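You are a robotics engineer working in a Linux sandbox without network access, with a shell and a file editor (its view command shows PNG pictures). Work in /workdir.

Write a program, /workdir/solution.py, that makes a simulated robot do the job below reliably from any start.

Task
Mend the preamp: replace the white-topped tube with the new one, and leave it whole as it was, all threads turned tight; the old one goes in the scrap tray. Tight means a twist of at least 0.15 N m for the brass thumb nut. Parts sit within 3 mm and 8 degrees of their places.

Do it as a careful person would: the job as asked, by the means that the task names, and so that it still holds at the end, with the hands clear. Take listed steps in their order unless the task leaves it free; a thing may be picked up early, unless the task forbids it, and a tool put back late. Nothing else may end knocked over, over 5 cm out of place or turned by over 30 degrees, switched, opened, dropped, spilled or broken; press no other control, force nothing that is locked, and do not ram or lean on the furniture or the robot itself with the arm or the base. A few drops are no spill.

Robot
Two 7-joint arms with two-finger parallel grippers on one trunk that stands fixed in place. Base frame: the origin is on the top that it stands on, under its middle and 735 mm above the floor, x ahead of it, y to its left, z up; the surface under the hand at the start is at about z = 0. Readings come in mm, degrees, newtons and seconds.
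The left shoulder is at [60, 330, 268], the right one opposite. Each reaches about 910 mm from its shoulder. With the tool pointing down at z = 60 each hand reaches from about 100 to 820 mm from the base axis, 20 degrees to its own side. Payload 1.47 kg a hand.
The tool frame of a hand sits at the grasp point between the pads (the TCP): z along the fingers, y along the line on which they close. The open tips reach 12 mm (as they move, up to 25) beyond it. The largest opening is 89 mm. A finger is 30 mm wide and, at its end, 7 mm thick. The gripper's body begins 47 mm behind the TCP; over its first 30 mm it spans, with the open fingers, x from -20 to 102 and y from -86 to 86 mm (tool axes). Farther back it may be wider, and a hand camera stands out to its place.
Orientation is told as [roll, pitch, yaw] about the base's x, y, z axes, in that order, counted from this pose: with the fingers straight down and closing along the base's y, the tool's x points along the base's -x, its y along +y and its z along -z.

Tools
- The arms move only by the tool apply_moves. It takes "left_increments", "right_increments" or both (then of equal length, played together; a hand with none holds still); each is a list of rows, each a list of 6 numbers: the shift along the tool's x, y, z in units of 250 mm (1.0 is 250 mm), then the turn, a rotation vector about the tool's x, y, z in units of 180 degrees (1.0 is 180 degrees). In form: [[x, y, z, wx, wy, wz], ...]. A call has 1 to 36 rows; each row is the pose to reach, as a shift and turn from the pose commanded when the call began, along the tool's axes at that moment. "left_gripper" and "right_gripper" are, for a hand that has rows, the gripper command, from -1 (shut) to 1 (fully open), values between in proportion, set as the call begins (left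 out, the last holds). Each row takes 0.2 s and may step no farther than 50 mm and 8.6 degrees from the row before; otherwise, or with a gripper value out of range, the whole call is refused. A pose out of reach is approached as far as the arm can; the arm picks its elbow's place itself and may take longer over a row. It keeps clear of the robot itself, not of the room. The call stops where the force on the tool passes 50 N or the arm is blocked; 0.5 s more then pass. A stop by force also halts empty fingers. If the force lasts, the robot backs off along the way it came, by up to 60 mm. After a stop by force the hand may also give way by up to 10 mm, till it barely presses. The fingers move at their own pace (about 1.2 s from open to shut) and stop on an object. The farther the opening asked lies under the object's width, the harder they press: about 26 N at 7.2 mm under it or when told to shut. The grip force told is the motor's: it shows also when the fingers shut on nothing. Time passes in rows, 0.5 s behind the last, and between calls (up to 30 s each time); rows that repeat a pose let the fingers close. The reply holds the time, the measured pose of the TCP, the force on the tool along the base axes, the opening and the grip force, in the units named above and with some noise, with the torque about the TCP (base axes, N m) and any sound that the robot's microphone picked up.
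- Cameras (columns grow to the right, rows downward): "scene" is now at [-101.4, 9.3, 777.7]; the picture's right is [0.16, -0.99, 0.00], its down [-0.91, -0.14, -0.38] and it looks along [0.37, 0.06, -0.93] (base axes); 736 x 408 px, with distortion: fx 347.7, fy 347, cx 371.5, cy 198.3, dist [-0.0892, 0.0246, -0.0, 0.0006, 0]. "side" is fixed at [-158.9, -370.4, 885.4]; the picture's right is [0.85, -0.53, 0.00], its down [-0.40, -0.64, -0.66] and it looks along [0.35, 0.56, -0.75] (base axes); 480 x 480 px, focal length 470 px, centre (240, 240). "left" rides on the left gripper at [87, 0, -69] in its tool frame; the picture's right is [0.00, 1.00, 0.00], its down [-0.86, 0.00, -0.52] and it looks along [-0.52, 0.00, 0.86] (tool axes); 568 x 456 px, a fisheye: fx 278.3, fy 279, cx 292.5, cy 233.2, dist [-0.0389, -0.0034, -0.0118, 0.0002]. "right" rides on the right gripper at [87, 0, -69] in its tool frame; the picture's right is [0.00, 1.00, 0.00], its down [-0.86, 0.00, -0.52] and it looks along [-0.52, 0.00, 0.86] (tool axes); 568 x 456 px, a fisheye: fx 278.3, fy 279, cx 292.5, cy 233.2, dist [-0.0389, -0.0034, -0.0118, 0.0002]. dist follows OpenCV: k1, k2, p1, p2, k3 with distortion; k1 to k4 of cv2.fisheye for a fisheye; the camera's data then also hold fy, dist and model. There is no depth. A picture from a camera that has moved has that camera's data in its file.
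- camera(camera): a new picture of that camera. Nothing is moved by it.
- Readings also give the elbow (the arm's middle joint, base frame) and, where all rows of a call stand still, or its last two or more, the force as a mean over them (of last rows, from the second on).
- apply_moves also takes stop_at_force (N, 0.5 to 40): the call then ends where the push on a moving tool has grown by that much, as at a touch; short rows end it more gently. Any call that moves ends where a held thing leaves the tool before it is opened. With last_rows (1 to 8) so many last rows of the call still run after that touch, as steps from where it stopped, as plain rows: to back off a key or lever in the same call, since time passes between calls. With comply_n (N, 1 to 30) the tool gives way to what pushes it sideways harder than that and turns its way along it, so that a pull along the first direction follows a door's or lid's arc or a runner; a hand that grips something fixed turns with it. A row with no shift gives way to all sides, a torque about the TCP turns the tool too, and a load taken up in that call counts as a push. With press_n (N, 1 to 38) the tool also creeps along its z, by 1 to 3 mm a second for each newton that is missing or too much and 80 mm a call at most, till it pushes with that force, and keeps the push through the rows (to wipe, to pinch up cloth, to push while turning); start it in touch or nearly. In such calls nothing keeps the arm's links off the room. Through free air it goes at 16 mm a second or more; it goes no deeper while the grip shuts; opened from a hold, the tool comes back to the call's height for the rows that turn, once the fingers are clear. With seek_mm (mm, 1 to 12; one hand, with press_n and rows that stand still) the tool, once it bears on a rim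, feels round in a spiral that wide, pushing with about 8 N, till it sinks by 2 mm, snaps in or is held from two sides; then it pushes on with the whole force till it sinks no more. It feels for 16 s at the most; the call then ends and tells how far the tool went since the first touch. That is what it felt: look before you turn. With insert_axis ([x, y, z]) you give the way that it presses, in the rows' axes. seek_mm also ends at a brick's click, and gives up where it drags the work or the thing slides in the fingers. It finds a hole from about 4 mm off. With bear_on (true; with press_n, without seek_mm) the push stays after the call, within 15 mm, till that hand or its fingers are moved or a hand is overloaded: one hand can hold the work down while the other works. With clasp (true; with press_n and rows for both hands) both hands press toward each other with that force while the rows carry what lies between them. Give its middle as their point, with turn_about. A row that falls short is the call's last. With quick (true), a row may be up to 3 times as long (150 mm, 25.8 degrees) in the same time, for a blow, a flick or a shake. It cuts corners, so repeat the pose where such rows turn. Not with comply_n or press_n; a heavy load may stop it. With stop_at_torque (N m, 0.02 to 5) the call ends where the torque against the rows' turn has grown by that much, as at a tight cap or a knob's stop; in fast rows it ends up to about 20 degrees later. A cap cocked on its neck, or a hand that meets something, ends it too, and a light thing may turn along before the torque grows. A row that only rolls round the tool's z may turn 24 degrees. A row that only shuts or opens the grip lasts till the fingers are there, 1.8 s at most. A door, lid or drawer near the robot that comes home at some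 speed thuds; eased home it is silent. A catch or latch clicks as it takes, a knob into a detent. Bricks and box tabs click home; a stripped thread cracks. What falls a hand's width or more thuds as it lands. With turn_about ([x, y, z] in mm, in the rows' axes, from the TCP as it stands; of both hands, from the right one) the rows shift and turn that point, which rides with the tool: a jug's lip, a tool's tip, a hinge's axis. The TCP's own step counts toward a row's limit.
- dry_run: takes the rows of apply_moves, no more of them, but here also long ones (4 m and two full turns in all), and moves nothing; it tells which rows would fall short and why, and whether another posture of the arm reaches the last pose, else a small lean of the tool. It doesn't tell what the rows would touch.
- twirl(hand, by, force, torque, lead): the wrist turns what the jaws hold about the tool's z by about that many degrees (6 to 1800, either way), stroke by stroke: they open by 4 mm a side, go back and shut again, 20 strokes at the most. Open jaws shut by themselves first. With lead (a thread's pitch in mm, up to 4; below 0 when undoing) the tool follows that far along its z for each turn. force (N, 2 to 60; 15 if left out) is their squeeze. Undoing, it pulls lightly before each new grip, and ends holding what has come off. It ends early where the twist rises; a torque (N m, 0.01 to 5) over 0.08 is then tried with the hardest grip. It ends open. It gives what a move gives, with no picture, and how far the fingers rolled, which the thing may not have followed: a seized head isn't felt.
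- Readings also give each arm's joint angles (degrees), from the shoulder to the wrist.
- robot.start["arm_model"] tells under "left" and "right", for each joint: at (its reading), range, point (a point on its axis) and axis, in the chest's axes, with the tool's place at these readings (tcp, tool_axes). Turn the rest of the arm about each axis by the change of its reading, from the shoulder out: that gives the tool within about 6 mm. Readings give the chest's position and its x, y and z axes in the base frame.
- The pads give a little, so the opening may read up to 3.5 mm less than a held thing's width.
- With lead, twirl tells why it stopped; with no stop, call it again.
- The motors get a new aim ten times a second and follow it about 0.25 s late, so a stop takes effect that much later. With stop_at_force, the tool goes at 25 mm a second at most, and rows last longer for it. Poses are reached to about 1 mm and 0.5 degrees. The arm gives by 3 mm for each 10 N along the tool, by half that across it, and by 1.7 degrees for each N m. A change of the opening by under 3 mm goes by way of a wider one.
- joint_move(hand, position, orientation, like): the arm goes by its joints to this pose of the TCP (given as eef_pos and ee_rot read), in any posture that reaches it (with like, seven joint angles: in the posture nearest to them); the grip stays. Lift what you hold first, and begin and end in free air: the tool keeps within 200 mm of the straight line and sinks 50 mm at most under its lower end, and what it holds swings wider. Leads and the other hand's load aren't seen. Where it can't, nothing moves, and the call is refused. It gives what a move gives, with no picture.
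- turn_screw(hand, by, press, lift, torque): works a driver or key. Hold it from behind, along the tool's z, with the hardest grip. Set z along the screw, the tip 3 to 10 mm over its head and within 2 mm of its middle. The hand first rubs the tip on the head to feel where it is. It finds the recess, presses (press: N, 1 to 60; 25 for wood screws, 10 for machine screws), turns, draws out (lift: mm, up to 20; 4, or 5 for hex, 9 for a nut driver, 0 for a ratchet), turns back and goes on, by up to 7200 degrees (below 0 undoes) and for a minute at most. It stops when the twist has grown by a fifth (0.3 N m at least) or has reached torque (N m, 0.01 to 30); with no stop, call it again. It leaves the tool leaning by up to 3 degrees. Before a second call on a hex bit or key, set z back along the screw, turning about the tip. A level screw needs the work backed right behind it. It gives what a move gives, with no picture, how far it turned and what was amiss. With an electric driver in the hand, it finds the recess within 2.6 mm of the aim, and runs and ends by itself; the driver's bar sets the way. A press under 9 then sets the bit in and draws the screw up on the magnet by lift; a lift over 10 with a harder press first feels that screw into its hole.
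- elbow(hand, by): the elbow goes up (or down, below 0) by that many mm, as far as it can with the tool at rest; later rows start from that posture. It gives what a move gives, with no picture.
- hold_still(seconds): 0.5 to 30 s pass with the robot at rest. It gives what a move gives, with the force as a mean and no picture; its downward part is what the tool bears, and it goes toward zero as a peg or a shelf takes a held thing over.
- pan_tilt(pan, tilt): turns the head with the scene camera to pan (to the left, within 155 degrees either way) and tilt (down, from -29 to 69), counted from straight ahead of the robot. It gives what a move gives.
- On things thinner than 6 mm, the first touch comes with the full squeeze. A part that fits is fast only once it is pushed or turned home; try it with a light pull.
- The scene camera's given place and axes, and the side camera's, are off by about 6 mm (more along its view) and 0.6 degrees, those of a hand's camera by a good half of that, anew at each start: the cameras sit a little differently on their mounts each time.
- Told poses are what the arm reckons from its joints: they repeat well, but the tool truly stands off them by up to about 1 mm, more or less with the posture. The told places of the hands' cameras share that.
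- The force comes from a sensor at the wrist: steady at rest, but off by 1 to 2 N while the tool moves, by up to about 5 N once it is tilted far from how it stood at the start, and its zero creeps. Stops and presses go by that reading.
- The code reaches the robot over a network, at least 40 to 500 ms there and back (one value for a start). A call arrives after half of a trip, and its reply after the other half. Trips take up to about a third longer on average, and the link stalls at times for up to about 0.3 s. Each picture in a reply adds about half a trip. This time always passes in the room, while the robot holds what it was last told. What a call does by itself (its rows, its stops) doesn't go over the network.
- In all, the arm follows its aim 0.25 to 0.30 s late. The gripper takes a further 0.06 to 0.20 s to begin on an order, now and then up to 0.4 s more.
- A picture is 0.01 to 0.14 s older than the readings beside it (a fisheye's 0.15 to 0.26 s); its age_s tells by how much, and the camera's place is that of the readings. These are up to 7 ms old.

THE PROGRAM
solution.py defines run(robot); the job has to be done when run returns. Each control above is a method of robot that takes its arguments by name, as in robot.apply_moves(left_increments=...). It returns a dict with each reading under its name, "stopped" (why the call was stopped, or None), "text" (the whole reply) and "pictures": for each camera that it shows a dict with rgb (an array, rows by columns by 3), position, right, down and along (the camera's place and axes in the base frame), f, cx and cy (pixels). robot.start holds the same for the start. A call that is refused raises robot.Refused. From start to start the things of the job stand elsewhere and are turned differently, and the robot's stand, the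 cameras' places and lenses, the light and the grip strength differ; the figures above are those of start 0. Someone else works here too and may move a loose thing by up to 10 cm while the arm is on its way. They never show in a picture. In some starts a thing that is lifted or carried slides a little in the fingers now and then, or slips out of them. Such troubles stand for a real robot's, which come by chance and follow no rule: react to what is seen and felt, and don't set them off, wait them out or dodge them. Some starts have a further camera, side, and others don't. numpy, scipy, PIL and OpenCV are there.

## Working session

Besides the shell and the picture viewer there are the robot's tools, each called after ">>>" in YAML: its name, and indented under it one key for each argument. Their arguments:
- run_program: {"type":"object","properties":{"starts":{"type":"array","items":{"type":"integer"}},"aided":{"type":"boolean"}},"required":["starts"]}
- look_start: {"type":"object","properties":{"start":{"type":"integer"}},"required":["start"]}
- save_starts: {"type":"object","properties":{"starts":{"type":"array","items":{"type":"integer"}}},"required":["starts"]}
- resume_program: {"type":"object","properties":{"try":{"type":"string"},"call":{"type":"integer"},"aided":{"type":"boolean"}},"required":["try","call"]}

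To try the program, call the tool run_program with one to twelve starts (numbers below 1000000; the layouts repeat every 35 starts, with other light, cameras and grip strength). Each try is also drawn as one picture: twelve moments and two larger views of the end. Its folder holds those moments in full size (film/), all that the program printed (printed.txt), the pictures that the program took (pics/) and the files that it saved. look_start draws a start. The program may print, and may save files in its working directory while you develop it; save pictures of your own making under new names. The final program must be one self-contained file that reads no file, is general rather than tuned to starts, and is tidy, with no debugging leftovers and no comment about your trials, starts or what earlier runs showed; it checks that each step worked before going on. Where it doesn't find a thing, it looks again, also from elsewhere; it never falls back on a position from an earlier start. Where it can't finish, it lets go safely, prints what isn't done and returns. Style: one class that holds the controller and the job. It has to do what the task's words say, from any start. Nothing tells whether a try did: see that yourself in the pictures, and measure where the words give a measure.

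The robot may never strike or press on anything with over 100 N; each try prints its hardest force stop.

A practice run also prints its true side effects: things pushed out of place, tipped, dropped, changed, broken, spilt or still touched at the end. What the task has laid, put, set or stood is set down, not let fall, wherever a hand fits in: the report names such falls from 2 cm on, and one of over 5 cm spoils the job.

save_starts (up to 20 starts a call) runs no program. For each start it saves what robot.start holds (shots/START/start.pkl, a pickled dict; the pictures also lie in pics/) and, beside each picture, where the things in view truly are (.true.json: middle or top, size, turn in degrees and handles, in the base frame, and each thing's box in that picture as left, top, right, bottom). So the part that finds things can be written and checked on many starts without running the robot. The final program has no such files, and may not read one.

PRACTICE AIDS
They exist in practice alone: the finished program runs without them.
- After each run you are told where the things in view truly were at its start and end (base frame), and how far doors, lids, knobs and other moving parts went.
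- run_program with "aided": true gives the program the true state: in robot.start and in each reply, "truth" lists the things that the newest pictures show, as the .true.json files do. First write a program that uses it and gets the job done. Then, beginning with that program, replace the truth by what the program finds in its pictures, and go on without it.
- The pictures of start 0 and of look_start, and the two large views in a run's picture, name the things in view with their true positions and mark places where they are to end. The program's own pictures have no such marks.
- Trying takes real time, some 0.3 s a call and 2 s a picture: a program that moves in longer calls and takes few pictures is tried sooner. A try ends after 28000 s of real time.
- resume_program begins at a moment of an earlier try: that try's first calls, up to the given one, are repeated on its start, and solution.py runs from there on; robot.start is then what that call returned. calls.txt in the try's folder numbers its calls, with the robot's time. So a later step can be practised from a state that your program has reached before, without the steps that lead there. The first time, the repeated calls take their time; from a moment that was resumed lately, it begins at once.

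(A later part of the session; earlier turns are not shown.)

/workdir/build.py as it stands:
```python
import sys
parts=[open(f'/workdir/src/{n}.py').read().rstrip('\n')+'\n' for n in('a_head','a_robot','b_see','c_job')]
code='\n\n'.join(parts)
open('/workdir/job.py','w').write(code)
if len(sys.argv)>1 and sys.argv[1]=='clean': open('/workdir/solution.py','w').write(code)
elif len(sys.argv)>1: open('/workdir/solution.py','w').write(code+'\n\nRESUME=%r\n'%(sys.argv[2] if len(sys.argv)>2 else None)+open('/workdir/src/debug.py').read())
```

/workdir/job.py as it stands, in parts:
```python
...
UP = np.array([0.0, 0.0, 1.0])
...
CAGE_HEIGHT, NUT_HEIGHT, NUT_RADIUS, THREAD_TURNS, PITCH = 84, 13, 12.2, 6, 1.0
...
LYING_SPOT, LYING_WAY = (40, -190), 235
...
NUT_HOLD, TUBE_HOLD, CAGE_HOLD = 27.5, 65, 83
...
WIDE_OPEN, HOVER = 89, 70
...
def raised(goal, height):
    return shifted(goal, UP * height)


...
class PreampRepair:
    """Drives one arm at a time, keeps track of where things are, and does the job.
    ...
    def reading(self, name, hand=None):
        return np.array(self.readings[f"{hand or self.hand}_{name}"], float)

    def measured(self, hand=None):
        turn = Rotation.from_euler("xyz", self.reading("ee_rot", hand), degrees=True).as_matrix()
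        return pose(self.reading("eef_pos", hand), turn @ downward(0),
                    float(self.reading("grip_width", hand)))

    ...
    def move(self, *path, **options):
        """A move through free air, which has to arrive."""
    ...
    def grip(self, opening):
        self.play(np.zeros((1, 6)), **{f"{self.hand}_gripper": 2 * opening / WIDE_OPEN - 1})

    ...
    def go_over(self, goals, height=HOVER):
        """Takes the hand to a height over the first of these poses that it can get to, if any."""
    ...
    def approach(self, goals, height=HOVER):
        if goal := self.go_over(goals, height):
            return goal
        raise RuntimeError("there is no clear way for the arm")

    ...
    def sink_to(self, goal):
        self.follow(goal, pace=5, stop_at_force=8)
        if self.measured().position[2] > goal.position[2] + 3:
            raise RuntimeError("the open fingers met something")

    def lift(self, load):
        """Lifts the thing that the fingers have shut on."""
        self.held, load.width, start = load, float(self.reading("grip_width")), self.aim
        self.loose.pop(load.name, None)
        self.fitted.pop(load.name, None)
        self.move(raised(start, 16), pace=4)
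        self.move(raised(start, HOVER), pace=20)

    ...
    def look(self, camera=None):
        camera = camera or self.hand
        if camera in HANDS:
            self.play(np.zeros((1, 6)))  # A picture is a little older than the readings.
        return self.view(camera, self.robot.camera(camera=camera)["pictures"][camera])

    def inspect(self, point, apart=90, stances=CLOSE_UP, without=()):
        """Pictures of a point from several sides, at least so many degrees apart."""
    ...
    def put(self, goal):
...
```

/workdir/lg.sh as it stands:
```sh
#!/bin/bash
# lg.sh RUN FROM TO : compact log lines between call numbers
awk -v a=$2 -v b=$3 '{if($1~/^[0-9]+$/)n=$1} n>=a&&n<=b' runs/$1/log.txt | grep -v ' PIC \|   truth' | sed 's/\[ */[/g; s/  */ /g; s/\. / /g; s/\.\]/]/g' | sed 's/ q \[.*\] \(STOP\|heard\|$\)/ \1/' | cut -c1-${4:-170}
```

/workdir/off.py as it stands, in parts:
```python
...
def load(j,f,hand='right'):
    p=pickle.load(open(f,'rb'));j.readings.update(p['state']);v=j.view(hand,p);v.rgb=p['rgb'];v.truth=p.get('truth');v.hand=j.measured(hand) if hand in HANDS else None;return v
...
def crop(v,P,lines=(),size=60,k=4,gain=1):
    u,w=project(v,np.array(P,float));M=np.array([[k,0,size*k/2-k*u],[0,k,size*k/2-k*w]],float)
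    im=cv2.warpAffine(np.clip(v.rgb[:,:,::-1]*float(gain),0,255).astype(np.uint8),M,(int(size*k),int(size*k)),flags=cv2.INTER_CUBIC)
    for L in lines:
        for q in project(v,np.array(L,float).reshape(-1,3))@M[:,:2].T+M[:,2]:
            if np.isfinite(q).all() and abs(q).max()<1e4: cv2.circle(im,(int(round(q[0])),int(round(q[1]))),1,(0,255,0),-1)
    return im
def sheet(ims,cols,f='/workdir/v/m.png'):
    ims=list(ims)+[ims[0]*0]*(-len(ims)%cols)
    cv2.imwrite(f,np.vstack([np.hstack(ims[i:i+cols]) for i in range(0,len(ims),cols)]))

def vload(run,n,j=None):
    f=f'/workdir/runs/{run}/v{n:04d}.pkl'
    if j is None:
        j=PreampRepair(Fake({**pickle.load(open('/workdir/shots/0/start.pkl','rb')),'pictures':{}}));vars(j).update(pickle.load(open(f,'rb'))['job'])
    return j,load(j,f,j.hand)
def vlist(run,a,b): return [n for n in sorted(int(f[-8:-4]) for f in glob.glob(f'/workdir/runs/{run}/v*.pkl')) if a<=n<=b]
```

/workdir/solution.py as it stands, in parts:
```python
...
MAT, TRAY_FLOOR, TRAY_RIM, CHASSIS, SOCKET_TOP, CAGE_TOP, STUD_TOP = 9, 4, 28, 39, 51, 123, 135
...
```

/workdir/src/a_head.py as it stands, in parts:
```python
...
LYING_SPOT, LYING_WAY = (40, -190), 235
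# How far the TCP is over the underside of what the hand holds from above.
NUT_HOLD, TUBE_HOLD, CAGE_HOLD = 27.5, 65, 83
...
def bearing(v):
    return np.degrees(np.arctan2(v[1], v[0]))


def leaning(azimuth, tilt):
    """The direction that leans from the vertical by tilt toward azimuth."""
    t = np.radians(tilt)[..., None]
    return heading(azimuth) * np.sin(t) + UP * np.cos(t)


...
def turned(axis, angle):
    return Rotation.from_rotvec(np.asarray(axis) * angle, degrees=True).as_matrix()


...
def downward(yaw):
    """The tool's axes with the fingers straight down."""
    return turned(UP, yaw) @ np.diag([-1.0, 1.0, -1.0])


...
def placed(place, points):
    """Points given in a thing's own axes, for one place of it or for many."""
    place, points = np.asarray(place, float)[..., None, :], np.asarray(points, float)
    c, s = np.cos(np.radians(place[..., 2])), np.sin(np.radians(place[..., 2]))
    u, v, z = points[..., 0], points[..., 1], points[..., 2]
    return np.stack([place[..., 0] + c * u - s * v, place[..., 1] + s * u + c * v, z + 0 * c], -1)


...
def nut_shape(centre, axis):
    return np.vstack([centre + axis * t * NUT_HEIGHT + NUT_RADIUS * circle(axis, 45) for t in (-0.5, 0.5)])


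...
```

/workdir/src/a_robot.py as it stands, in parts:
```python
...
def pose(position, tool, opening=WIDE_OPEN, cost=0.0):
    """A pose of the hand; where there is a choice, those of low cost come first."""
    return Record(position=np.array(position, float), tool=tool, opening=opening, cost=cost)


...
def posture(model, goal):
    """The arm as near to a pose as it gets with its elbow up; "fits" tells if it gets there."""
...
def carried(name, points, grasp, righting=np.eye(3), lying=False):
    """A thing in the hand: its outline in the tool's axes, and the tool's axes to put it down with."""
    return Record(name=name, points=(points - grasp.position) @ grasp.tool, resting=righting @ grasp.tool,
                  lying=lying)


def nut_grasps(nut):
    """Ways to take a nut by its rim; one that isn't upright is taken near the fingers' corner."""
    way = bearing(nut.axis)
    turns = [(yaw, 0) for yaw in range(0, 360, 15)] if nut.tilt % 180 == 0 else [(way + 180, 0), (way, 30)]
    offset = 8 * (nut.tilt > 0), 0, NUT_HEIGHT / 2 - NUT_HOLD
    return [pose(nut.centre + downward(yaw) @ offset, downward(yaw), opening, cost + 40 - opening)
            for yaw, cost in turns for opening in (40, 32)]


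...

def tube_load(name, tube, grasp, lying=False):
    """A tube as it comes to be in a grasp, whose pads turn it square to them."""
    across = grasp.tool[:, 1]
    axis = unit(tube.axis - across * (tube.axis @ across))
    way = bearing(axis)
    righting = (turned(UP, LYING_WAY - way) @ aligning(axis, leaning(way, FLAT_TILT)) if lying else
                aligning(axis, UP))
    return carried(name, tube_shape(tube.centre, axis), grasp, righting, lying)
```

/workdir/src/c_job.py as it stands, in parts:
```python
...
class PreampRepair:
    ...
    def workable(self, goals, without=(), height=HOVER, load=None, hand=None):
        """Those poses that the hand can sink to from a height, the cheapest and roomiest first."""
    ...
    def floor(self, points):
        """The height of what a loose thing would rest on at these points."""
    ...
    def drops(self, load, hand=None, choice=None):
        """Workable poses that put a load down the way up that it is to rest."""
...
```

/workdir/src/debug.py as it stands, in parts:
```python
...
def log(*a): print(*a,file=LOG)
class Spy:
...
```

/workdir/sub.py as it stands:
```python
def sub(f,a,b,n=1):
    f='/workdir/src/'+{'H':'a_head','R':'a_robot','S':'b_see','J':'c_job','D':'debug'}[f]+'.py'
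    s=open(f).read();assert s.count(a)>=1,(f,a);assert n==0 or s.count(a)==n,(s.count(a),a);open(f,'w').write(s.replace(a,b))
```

```bash
cd /workdir && python3 - <<'E'
a=open('src/a_robot.py').read()
i=a.index('def nut_grasps');k=a.index('def tube_load(')
a=a[:i]+'''def nut_grasps(nut, lean, roll):
    """Ways to take a nut by its rim with the hand at a lean, from which a roll brings it toward upright."""
    way = bearing(nut.axis)
    yaws = range(0, 360, 15) if nut.tilt % 180 == 0 else [way + 180 * (roll > 0)] if roll else [way, way + 180]
    offset = lean / 4.5, 0, NUT_HEIGHT / 2 - NUT_HOLD - 3.3 * (lean != 0)
    tools = [downward(yaw) @ turned((0, 1, 0), lean) for yaw in yaws]
    return [pose(nut.centre + tool @ offset, tool, opening, 40 - opening) for tool in tools for opening in (40, 32)]


def nut_load(name, nut, grasp, roll):
    """A nut in a grasp; unless it is upright after the roll, it is to lie where it can be rolled on."""
    righting, lying = turned(grasp.tool[:, 1], roll), nut.tilt - abs(roll) > 55
    if lying:
        righting = turned(UP, LYING_WAY - bearing(righting @ nut.axis)) @ righting
    return carried(name, nut_shape(nut.centre, nut.axis), grasp, righting, lying)


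'''+a[k:]
open('src/a_robot.py','w').write(a)
from sub import sub
sub('H','''# How far the TCP is over''','''# How a nut gets back upright, by the quarter turns that it is off: the hand's lean as it takes the
# nut and its roll from there, after which the nut falls the rest of a quarter turn.
NUT_ROLLS = (), ((30, -65), (-30, 65), (15, -50), (0, 50)), ((45, -80), (-30, 80))
# How far the TCP is over''')
E
python3 build.py; cat > t8.py <<'E'
from off import *
def N(c,az,tilt): return Record(centre=np.array(c,float),axis=leaning(np.array(float(az)),np.array(float(tilt))),tilt=tilt)
def plan(j,name,nut):
    t0=time.time();j.loose.pop(name,None)
    for lean,roll in NUT_ROLLS[round(nut.tilt/90)]+((0,0),):
      for g in islice(j.workable(nut_grasps(nut,lean,roll),[name]),1):
        l=nut_load(name,nut,g,roll);d=next(j.drops(l),None)
        if d:
            R=d.tool@g.tool.T;c=d.position+R@(nut.centre-g.position);ax=R@nut.axis
            print('  ',nut.tilt,(lean,roll),f'{time.time()-t0:.1f}s',round(g.cost),round(d.cost),'uv',(c-[*j.board[:2],0]).round(),'way',round(bearing(ax)),posture(j.models['right'],g).angles.round(),posture(j.models['right'],d).angles.round())
            tilt=90*round(np.degrees(np.arccos(ax[2].clip(-1,1)))/90)
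            return N((c[0],c[1],j.floor(c)+(12 if tilt==90 else 6.5)),bearing(ax),tilt)
    print('   none')
def seq(j,name,nut):
    for _ in range(4):
        nut=plan(j,name,nut)
        if not nut or nut.tilt==0: break
if __name__=='__main__':
  j,v=vload('031_start12',161);seq(j,'left nut',N((175,180,129.5),0,180))
  for run in('031_start4','031_start10','031_start0'):
    for words in('take off the right nut','tighten the left nut'):
        ns=[int(l.split('after call ')[1].split()[0]) for l in open(f'runs/{run}/log.txt') if l.startswith('## '+words)]
        if not ns: continue
        j,v=vload(run,vlist(run,ns[0],2000)[0]);print(run,words,list(j.loose));c=j.loose['left nut'].middle*[1,1,0]+UP*15.5
        name='right nut' if 'off' in words else 'left nut'
        if 'off' in words: c=c+[54,0,0]
        seq(j,name,N(c,0,180))
        for az in(0,120): seq(j,name,N(c+[0,0,5.5],az,90))
E
python3 t8.py
```

```text
   180 (45, -80) 0.4s 11 23 uv [  -9. -300.   16.] way -80 [  60.   31.    0.   92.   38.   84. -134.] [ 72.   5.   0. 150. -19.  57. -13.]
   90 (0, 50) 1.5s 0 54 uv [  86. -160.   24.] way 10 [ 55. -24.   0. 179.   0.  25. 135.] [ 75.   8.  -0. 154. -99.  45. 156.]
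031_start4 take off the right nut ['tray', 'new tube', 'left nut']
   180 (0, 0) 0.4s 11 5 uv [ -10. -200.   16.] way -125 [ 53.  18.   0. 130.   0.  33. -37.] [ 62.   5.  -0. 149.   0.  26.  97.]
   180 (45, -80) 0.4s 2 23 uv [ -10. -300.   16.] way -80 [ 82.  23.   0. 126. -38.  67. 154.] [ 68.  14.   0. 137. -21.  61. -17.]
   90 (30, -65) 1.5s 0 70 uv [  55. -205.   23.] way 10 [  45.  -11.   -0.  170.   83.   24. -133.] [ 62.   5.  -0. 151. -89.  27. -44.]
   none
   90 (15, -50) 0.4s 5 22 uv [  85. -160.   22.] way 0 [ 58.  21.   0. 122. -18.  46. 132.] [ 64.  14.  -0. 139. -74.  32. -50.]
031_start4 tighten the left nut ['left nut', 'tray', 'old tube']
   180 (45, -80) 0.2s 0 12 uv [ -10. -300.   16.] way -125 [  46.   12.    0.  145.   95.   38. -147.] [ 53.  19.   0. 129.  -1.  66.  -1.]
   90 (0, 0) 0.1s 0 0 uv [  40. -190.   21.] way -125 [ 53.  -8.   0. 166.   0.  23.  -2.] [ 56.   9.  -0. 142.   0.  29.   1.]
   90 (0, 0) 0.2s 0 0 uv [  40. -190.   21.] way -125 [ 56.   9.  -0. 142.   0.  29.   1.] [ 56.   9.  -0. 142.   0.  29.   1.]
   90 (0, 0) 0.2s 0 0 uv [  40. -190.   21.] way -125 [ 56.   9.  -0. 142.   0.  29.   1.] [ 56.   9.  -0. 142.   0.  29.   1.]
   90 (30, -65) 0.1s 8 0 uv [  40. -158.   23.] way 30 [  48.   25.   -0.  116.   25.   62. -148.] [  61.    8.    0.  147. -109.   18.  -44.]
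   90 (0, 0) 0.1s 3 0 uv [  40. -190.   21.] way -125 [ 59.  13.   0. 136.   0.  31. 119.] [ 56.   9.  -0. 142.   0.  29.   1.]
   90 (0, 0) 0.2s 0 0 uv [  40. -190.   21.] way -125 [ 56.   9.  -0. 142.   0.  29.   1.] [ 56.   9.  -0. 142.   0.  29.   1.]
   90 (0, 0) 0.2s 0 0 uv [  40. -190.   21.] way -125 [ 56.   9.  -0. 142.   0.  29.   1.] [ 56.   9.  -0. 142.   0.  29.   1.]
   90 (0, 0) 0.2s 0 0 uv [  40. -190.   21.] way -125 [ 56.   9.  -0. 142.   0.  29.   1.] [ 56.   9.  -0. 142.   0.  29.   1.]
031_start10 take off the right nut ['tray', 'new tube', 'left nut']
   180 (0, 0) 0.3s 10 5 uv [  -9. -200.   16.] way -125 [ 56.  24.   0. 120.   0.  36. -34.] [ 65.  11.  -0. 140.   0.  29. 100.]
   180 (45, -80) 0.3s 0 23 uv [  -9. -300.   16.] way -80 [ 85.  25.   0. 124. -46.  63. 148.] [ 70.  21.   0. 127. -18.  65. -17.]
   90 (30, -65) 0.7s 0 39 uv [  70. -145.   23.] way 25 [  54.   -5.   -0.  163.   90.   21. -132.] [ 63.  17.  -0. 135. -93.  21. -55.]
   none
   90 (15, -50) 0.4s 7 21 uv [  85. -160.   22.] way 0 [ 61.  27.   0. 112. -17.  50. 133.] [ 67.  20.  -0. 130. -68.  35. -54.]
031_start10 tighten the left nut ['left nut', 'tray', 'old tube']
   180 (45, -80) 0.2s 0 12 uv [  -9. -300.   16.] way -125 [  51.   16.    0.  138.   98.   35. -143.] [ 57.  25.  -0. 120.   1.  70.   1.]
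   90 (0, 0) 0.1s 0 0 uv [  40. -190.   21.] way -125 [ 58.  -1.   0. 158.   0.  24.   3.] [ 60.  15.   0. 133.   0.  32.   5.]
   90 (0, 0) 0.2s 0 0 uv [  40. -190.   21.] way -125 [ 60.  15.   0. 133.   0.  32.   5.] [ 60.  15.   0. 133.   0.  32.   5.]
   90 (0, 0) 0.2s 0 0 uv [  40. -190.   21.] way -125 [ 60.  15.   0. 133.   0.  32.   5.] [ 60.  15.   0. 133.   0.  32.   5.]
   90 (30, -65) 0.1s 7 0 uv [  40. -158.   23.] way 30 [  51.   31.   -0.  107.   26.   64. -145.] [  64.   14.   -0.  140. -100.   19.  -51.]
   90 (0, 0) 0.1s 3 0 uv [  40. -190.   21.] way -125 [ 62.  19.   0. 127.   0.  34. 122.] [ 60.  15.   0. 133.   0.  32.   5.]
   90 (0, 0) 0.2s 0 0 uv [  40. -190.   21.] way -125 [ 60.  15.   0. 133.   0.  32.   5.] [ 60.  15.   0. 133.   0.  32.   5.]
   90 (0, 0) 0.2s 0 0 uv [  40. -190.   21.] way -125 [ 60.  15.   0. 133.   0.  32.   5.] [ 60.  15.   0. 133.   0.  32.   5.]
   90 (0, 0) 0.2s 0 0 uv [  40. -190.   21.] way -125 [ 60.  15.   0. 133.   0.  32.   5.] [ 60.  15.   0. 133.   0.  32.   5.]
031_start0 take off the right nut ['tray', 'new tube', 'left nut']
   180 (0, 0) 0.4s 11 5 uv [ -10. -200.   16.] way -125 [ 55.   8.  -0. 145.   0.  28. -35.] [ 66.  -6.   0. 162.   0.  24. 101.]
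   180 (45, -80) 0.4s 3 26 uv [ -11. -300.   16.] way -95 [  76.   -9.    7.  171. -108.   36.  156.] [ 67.   7.   0. 147. -12.  60.  -9.]
   90 (0, 50) 0.4s 9 19 uv [  85. -160.   24.] way 10 [ 55. -25.   0. 179.   0.  25. 150.] [ 76.   7.  -0. 155. -98.  45. 156.]
   none
   90 (15, -50) 0.4s 5 21 uv [  85. -160.   22.] way 0 [ 60.  11.   0. 137. -20.  42. 136.] [ 68.   5.  -0. 151. -75.  33. -43.]
```

```bash
cd /workdir && python3 - <<'E'
from t8 import *
J=[vload('031_start12',161)[0]]
for run in('031_start4','031_start10','031_start0'):
    for words in('take off the right nut','tighten the left nut'):
        ns=[int(l.split('after call ')[1].split()[0]) for l in open(f'runs/{run}/log.txt') if l.startswith('## '+words)]
        if ns: J.append(vload(run,vlist(run,ns[0],2000)[0])[0])
pairs=((45,-65),(30,-65),(15,-50),(0,50),(-15,50),(-30,65))
from multiprocessing import Pool
def f(a):
    (u,v),way=a;out=[]
    for j in J:
        p=placed(j.board,[[u,v,MAT*(v>-240)+12]])[0];nut=N(p,way,90)
        S=['left nut'] if 'cage' in j.fitted and 'right nut' in j.fitted and 'new tube' in j.fitted else []
        out.append(sum(any(j.workable(nut_grasps(nut,l,r),S)) for l,r in pairs))
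    return ''.join(map(str,out))
spots=[(40,-190),(10,-200),(-10,-200),(-20,-160),(-10,-300),(40,-290)];ways=range(0,360,30)
with Pool(8) as P: R=P.map(f,[(s,w) for s in spots for w in ways])
print('          ',*[f'{w:6}' for w in ways])
for k,s in enumerate(spots): print(f'{str(s):11}',*R[k*12:k*12+12])
E
nproc
```

```text
                0     30     60     90    120    150    180    210    240    270    300    330
(40, -190)  003030 003040 001010 101010 111111 605050 506060 225052 000000 005050 006060 204040
(10, -200)  335353 224252 111121 111111 433443 366663 366663 533555 000000 533555 116061 445454
(-10, -200) 336363 445464 222222 111110 555555 266661 144551 633556 000000 511555 556363 456565
(-20, -160) 666666 111111 000000 000000 111111 011110 144661 355553 000000 111221 666666 336363
(-10, -300) 455550 113240 333330 455444 666661 555550 666550 111330 000000 162321 663663 363660
(40, -290)  113131 222220 113131 226262 116161 666663 666666 311110 000000 564445 666665 344440
2
```

```bash
cd /workdir && python3 - <<'E'
from sub import sub
sub('H','''# A tube that is laid at this spot, with its top this way, is easy to stand up.
LYING_SPOT, LYING_WAY = (40, -190), 235''','''# A tube or a nut that is laid at this spot, with its top this way, is easy to stand up.
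LYING_SPOT, TUBE_WAY, NUT_WAY = (40, -190), 235, 205''')
sub('H','((30, -65), (-30, 65), (15, -50), (0, 50))','((30, -65), (-30, 65), (15, -50), (-15, 50), (45, -65), (0, 50))')
sub('R','LYING_WAY - bearing(righting','NUT_WAY - bearing(righting')
sub('R','LYING_WAY - way','TUBE_WAY - way')
sub('J','''        self.move(raised(self.aim, np.clip(260 - self.aim.position[2], 0, HOVER)), pace=20)''','''        self.move(raised(self.aim, np.clip(260 - self.aim.position[2], 0, HOVER)), pace=20)''')
sub('J','''            self.last_seen[name] = np.r_[self.aim.position[:2], self.floor(self.aim.position) + 15]
''','''            self.last_seen[name] = np.r_[self.aim.position[:2], self.floor(self.aim.position) + 15]
            self.grip(15)
''')
E
python3 build.py
cat > exp2.py <<'E'
import sys
code=open('/workdir/job.py').read()+'\nRESUME=None\n'+open('/workdir/src/debug.py').read()+'''
def resumed(robot,f):
    spy=Spy(robot);saved=pickle.load(open(f,'rb'));spy.start={**saved['start'],**robot.start,'pictures':{}};spy.n=saved['n']
    j=spy.job=PreampRepair(spy);vars(j).update(saved['job']);j.aim=j.measured();return j
def true(j,name='nut'): return [(t['centre'],t.get('yaw'),t.get('tilt')) for t in j.robot.truth if name in t['name']]
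'''+sys.stdin.read()
open('/workdir/solution.py','w').write(code)
E
python3 exp2.py <<'E'
def N(c,az,tilt): return Record(centre=np.array(c,float),axis=leaning(np.array(float(az)),np.array(float(tilt))),tilt=tilt)
def run(robot):
    j=resumed(robot,'/workdir/runs/031_start12/s0157.pkl');name='left nut'
    nut=N((175,180,129.5),0,180);count=0
    for k in range(7):
        j.loose.pop(name,None);done=False
        R=NUT_ROLLS[round(nut.tilt/90)];R=R[k//2%len(R):]+R[:k//2%len(R)]
        for lean,roll in R+((0,0),):
            for g in islice(j.workable(nut_grasps(nut,lean,roll),[name]),3):
                l=nut_load(name,nut,g,roll)
                if any(j.drops(l)) and j.go_over([g]): done=True;break
            if done: break
        if not done: print('no plan');return
        j.look();j.sink_to(g);j.grip(0);print(k,nut.tilt,lean,roll,'w',j.reading('grip_width'));j.lift(l)
        d=j.approach(j.drops(l));j.put(d)
        Rm=d.tool@g.tool.T;c=d.position+Rm@(nut.centre-g.position);ax=Rm@nut.axis
        V=j.inspect(c,90,without=[name]);T=min(true(j),key=lambda t:np.linalg.norm(t[0]-c))
        print('   meant',c,ax,'way',round(bearing(ax)),'true',T,'call',j.robot.n,len(V))
        tilt=90*round(T[2]/90);nut=N((*T[0][:2],j.floor(np.array(T[0],float))+(11.8 if tilt==90 else 6.5)),bearing(ax),tilt or 180)
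E
```

```text
(no output)
```

>>> resume_program:
  try: "031_start12"
  call: 157
  aided: true

```text
start 12: the program crashed; ended at 515 s after 139 calls; force stops 0; side effects: none; picture: runs/032_start12/film.png
truly, at the start (base frame, mm): tube cage middle [195.0, 150.0, 81.0], turned -90.0 degrees; tube middle [195.0, 176.0, 77.0], turned -90.0 degrees; tube middle [183.0, 373.0, 46.0], turned -111.0 degrees; brass thumb nut middle [195.0, 218.0, 129.0], turned -90.0 degrees; brass thumb nut middle [195.0, 82.0, 129.0], turned -90.0 degrees; white-topped tube middle [195.0, 124.0, 77.0], turned -90.0 degrees; scrap tray top [225.0, -227.0, 4.0], turned -82.0 degrees; preamp leaflet middle [491.0, 94.0, 133.0], turned -82.0 degrees; tube preamp middle [219.0, 150.0, 72.0], turned -90.0 degrees; preamp board middle [225.0, 150.0, 12.0], turned -90.0 degrees; teal band t-shirt middle [405.0, 572.0, 36.0], its own corners (two of the hem, then the upper outer ends) [[326.0, 572.0, 2.0], [398.0, 583.0, 2.0], [452.0, 479.0, 1.0], [350.0, 655.0, 1.0]], the middle of its top edge [487.0, 559.0, 5.0], 19% lying open
truly, at the end (base frame, mm): tube cage middle [195.0, 150.0, 81.0], turned -90.0 degrees; tube middle [289.0, -67.0, 46.0], turned 173.0 degrees; brass thumb nut middle [199.0, -102.0, 11.0], turned 135.0 degrees; brass thumb nut middle [195.0, 82.0, 129.0], turned -90.0 degrees; white-topped tube middle [195.0, 124.0, 77.0], turned -90.0 degrees; scrap tray top [225.0, -227.0, 4.0], turned -82.0 degrees; scrap tray middle [225.0, -227.0, 14.0], turned -82.0 degrees; tube preamp middle [219.0, 150.0, 72.0], turned -90.0 degrees; preamp board middle [225.0, 150.0, 12.0], turned -90.0 degrees; orange band t-shirt middle [395.0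, -272.0, 36.0], its own corners (two of the hem, then the upper outer ends) [[474.0, -273.0, 2.0], [402.0, -283.0, 2.0], [348.0, -180.0, 1.0], [450.0, -355.0, 1.0]], the middle of its top edge [313.0, -259.0, 5.0], 19% lying open; preamp leaflet middle [491.0, 94.0, 133.0], turned -82.0 degrees
0 180 45 -80 w 23.2
   meant [ 187.6 -151.1   16. ] [ 0.2 -1.  -0.2] way -80 true ([186.0, -149.0, 12.0], -169.0, 90) call 191 4
1 90 0 50 w 23.2
   meant [282.  -10.6  24.5] [0.6 0.1 0.8] way 10 true ([276.0, -12.0, 16.0], -58.0, 0) call 223 3
2 180 -30 80 w 24.3
   meant [227.2 -50.9  27.5] [ 0.9  0.4 -0.2] way 25 true ([224.0, -51.0, 21.0], 115.0, 90) call 254 3
3 90 0 0 w 23.2
   meant [187.2 -51.1  21.2] [-0.9 -0.4  0. ] way -155 true ([187.0, -51.0, 21.0], -65.0, 90) call 285 3
4 90 15 -50 w 23.2
Traceback (most recent call last):
  File "solution.py", line 1639, in run
    j.look();j.sink_to(g);j.grip(0);print(k,nut.tilt,lean,roll,'w',j.reading('grip_width'));j.lift(l)
                                                                                            ~~~~~~^^^
  File "solution.py", line 1051, in lift
    self.move(raised(start, HOVER), pace=20)
    ~~~~~~~~~^^^^^^^^^^^^^^^^^^^^^^^^^^^^^^^
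  File "solution.py", line 882, in move
    if self.follow(*way, way[-1], **options):
       ~~~~~~~~~~~^^^^^^^^^^^^^^^^^^^^^^^^^^
  File "solution.py", line 877, in follow
    return any(self.play(self.rows_to(steps[i:i + 22]), **options) for i in range(0, len(steps), 22))
  File "solution.py", line 877, in <genexpr>
    return any(self.play(self.rows_to(steps[i:i + 22]), **options) for i in range(0, len(steps), 22))
               ~~~~~~~~~^^^^^^^^^^^^^^^^^^^^^^^^^^^^^^^^^^^^^^^^^^
  File "solution.py", line 867, in play
    raise RuntimeError(f"the {name} slipped out")
RuntimeError: the left nut slipped out
```

```bash
cd /workdir && ./lg.sh 032_start12 286 300; python3 - <<'E'
from off import *
ims=[]
for a,b,c in((160,191,(186,-149,12)),(192,223,(276,-12,16)),(224,254,(224,-51,21)),(255,285,(187,-51,21))):
    L=vlist('032_start12',a,b)[1:]+vlist('032_start12',b+1,400)[:1];print(L)
    row=[crop(vload('032_start12',n)[1],c,size=60,k=5) for n in L];ims+=row+[row[0]*0]*(5-len(row))
sheet(ims,5)
E
```

```text
287 t497 r 1 {'gripper': -0.1} [109.1 -96.2 121.5] [-0 -0 30] F [0.2 -0.3 0 ] Mz 0.01 w 40.1 
288 t502 r 22 [171.9 -61.4 116.1] [8 9 -115] F [0.2 -0.6 0 ] Mz 0.02 w 40.1 
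289 t504 r 7 [184.4 -52.5 115.3] [0 15 -155] F [0.3 -0.4 0.1] Mz 0.03 w 40.1 
290 t505 r 1 [184.5 -52.4 115.2] [0 15 -155] F [0.2 -0.7 0.2] Mz 0.04 w 40.1 
292 t509 r 15 {'stop_at_force': 8} [183.6 -51.9 44.8] [-0 15 -155] F [0.2 -0.4 0.1] Mz 0.03 w 40.1 
293 t510 r 1 {'gripper': -1.0} [183.7 -52 44.7] [-0 15 -155] F [0.3 -0.6 0.1] Mz 0.04 w 23.2 
294 t512 r 6 [184.4 -52.1 61 ] [-0 15 -155] F [0.5 -0.4 -0.4] Mz 0.03 w 23.2 
295 t514 r 4 [183.6 -52.3 115.2] [0 15 -155] F [0.2 -0.5 0.1] Mz 0.03 w 4.8 
296 t515 r 1 {'gripper': -0.66} [183.7 -52.2 115.1] [0 15 -155] F [0 -0.6 -0.1] Mz 0.03 w 14.8 
[179, 183, 187, 191, 196]
[214, 219, 223, 228]
[245, 250, 254, 259]
[275, 280, 285, 291]
```

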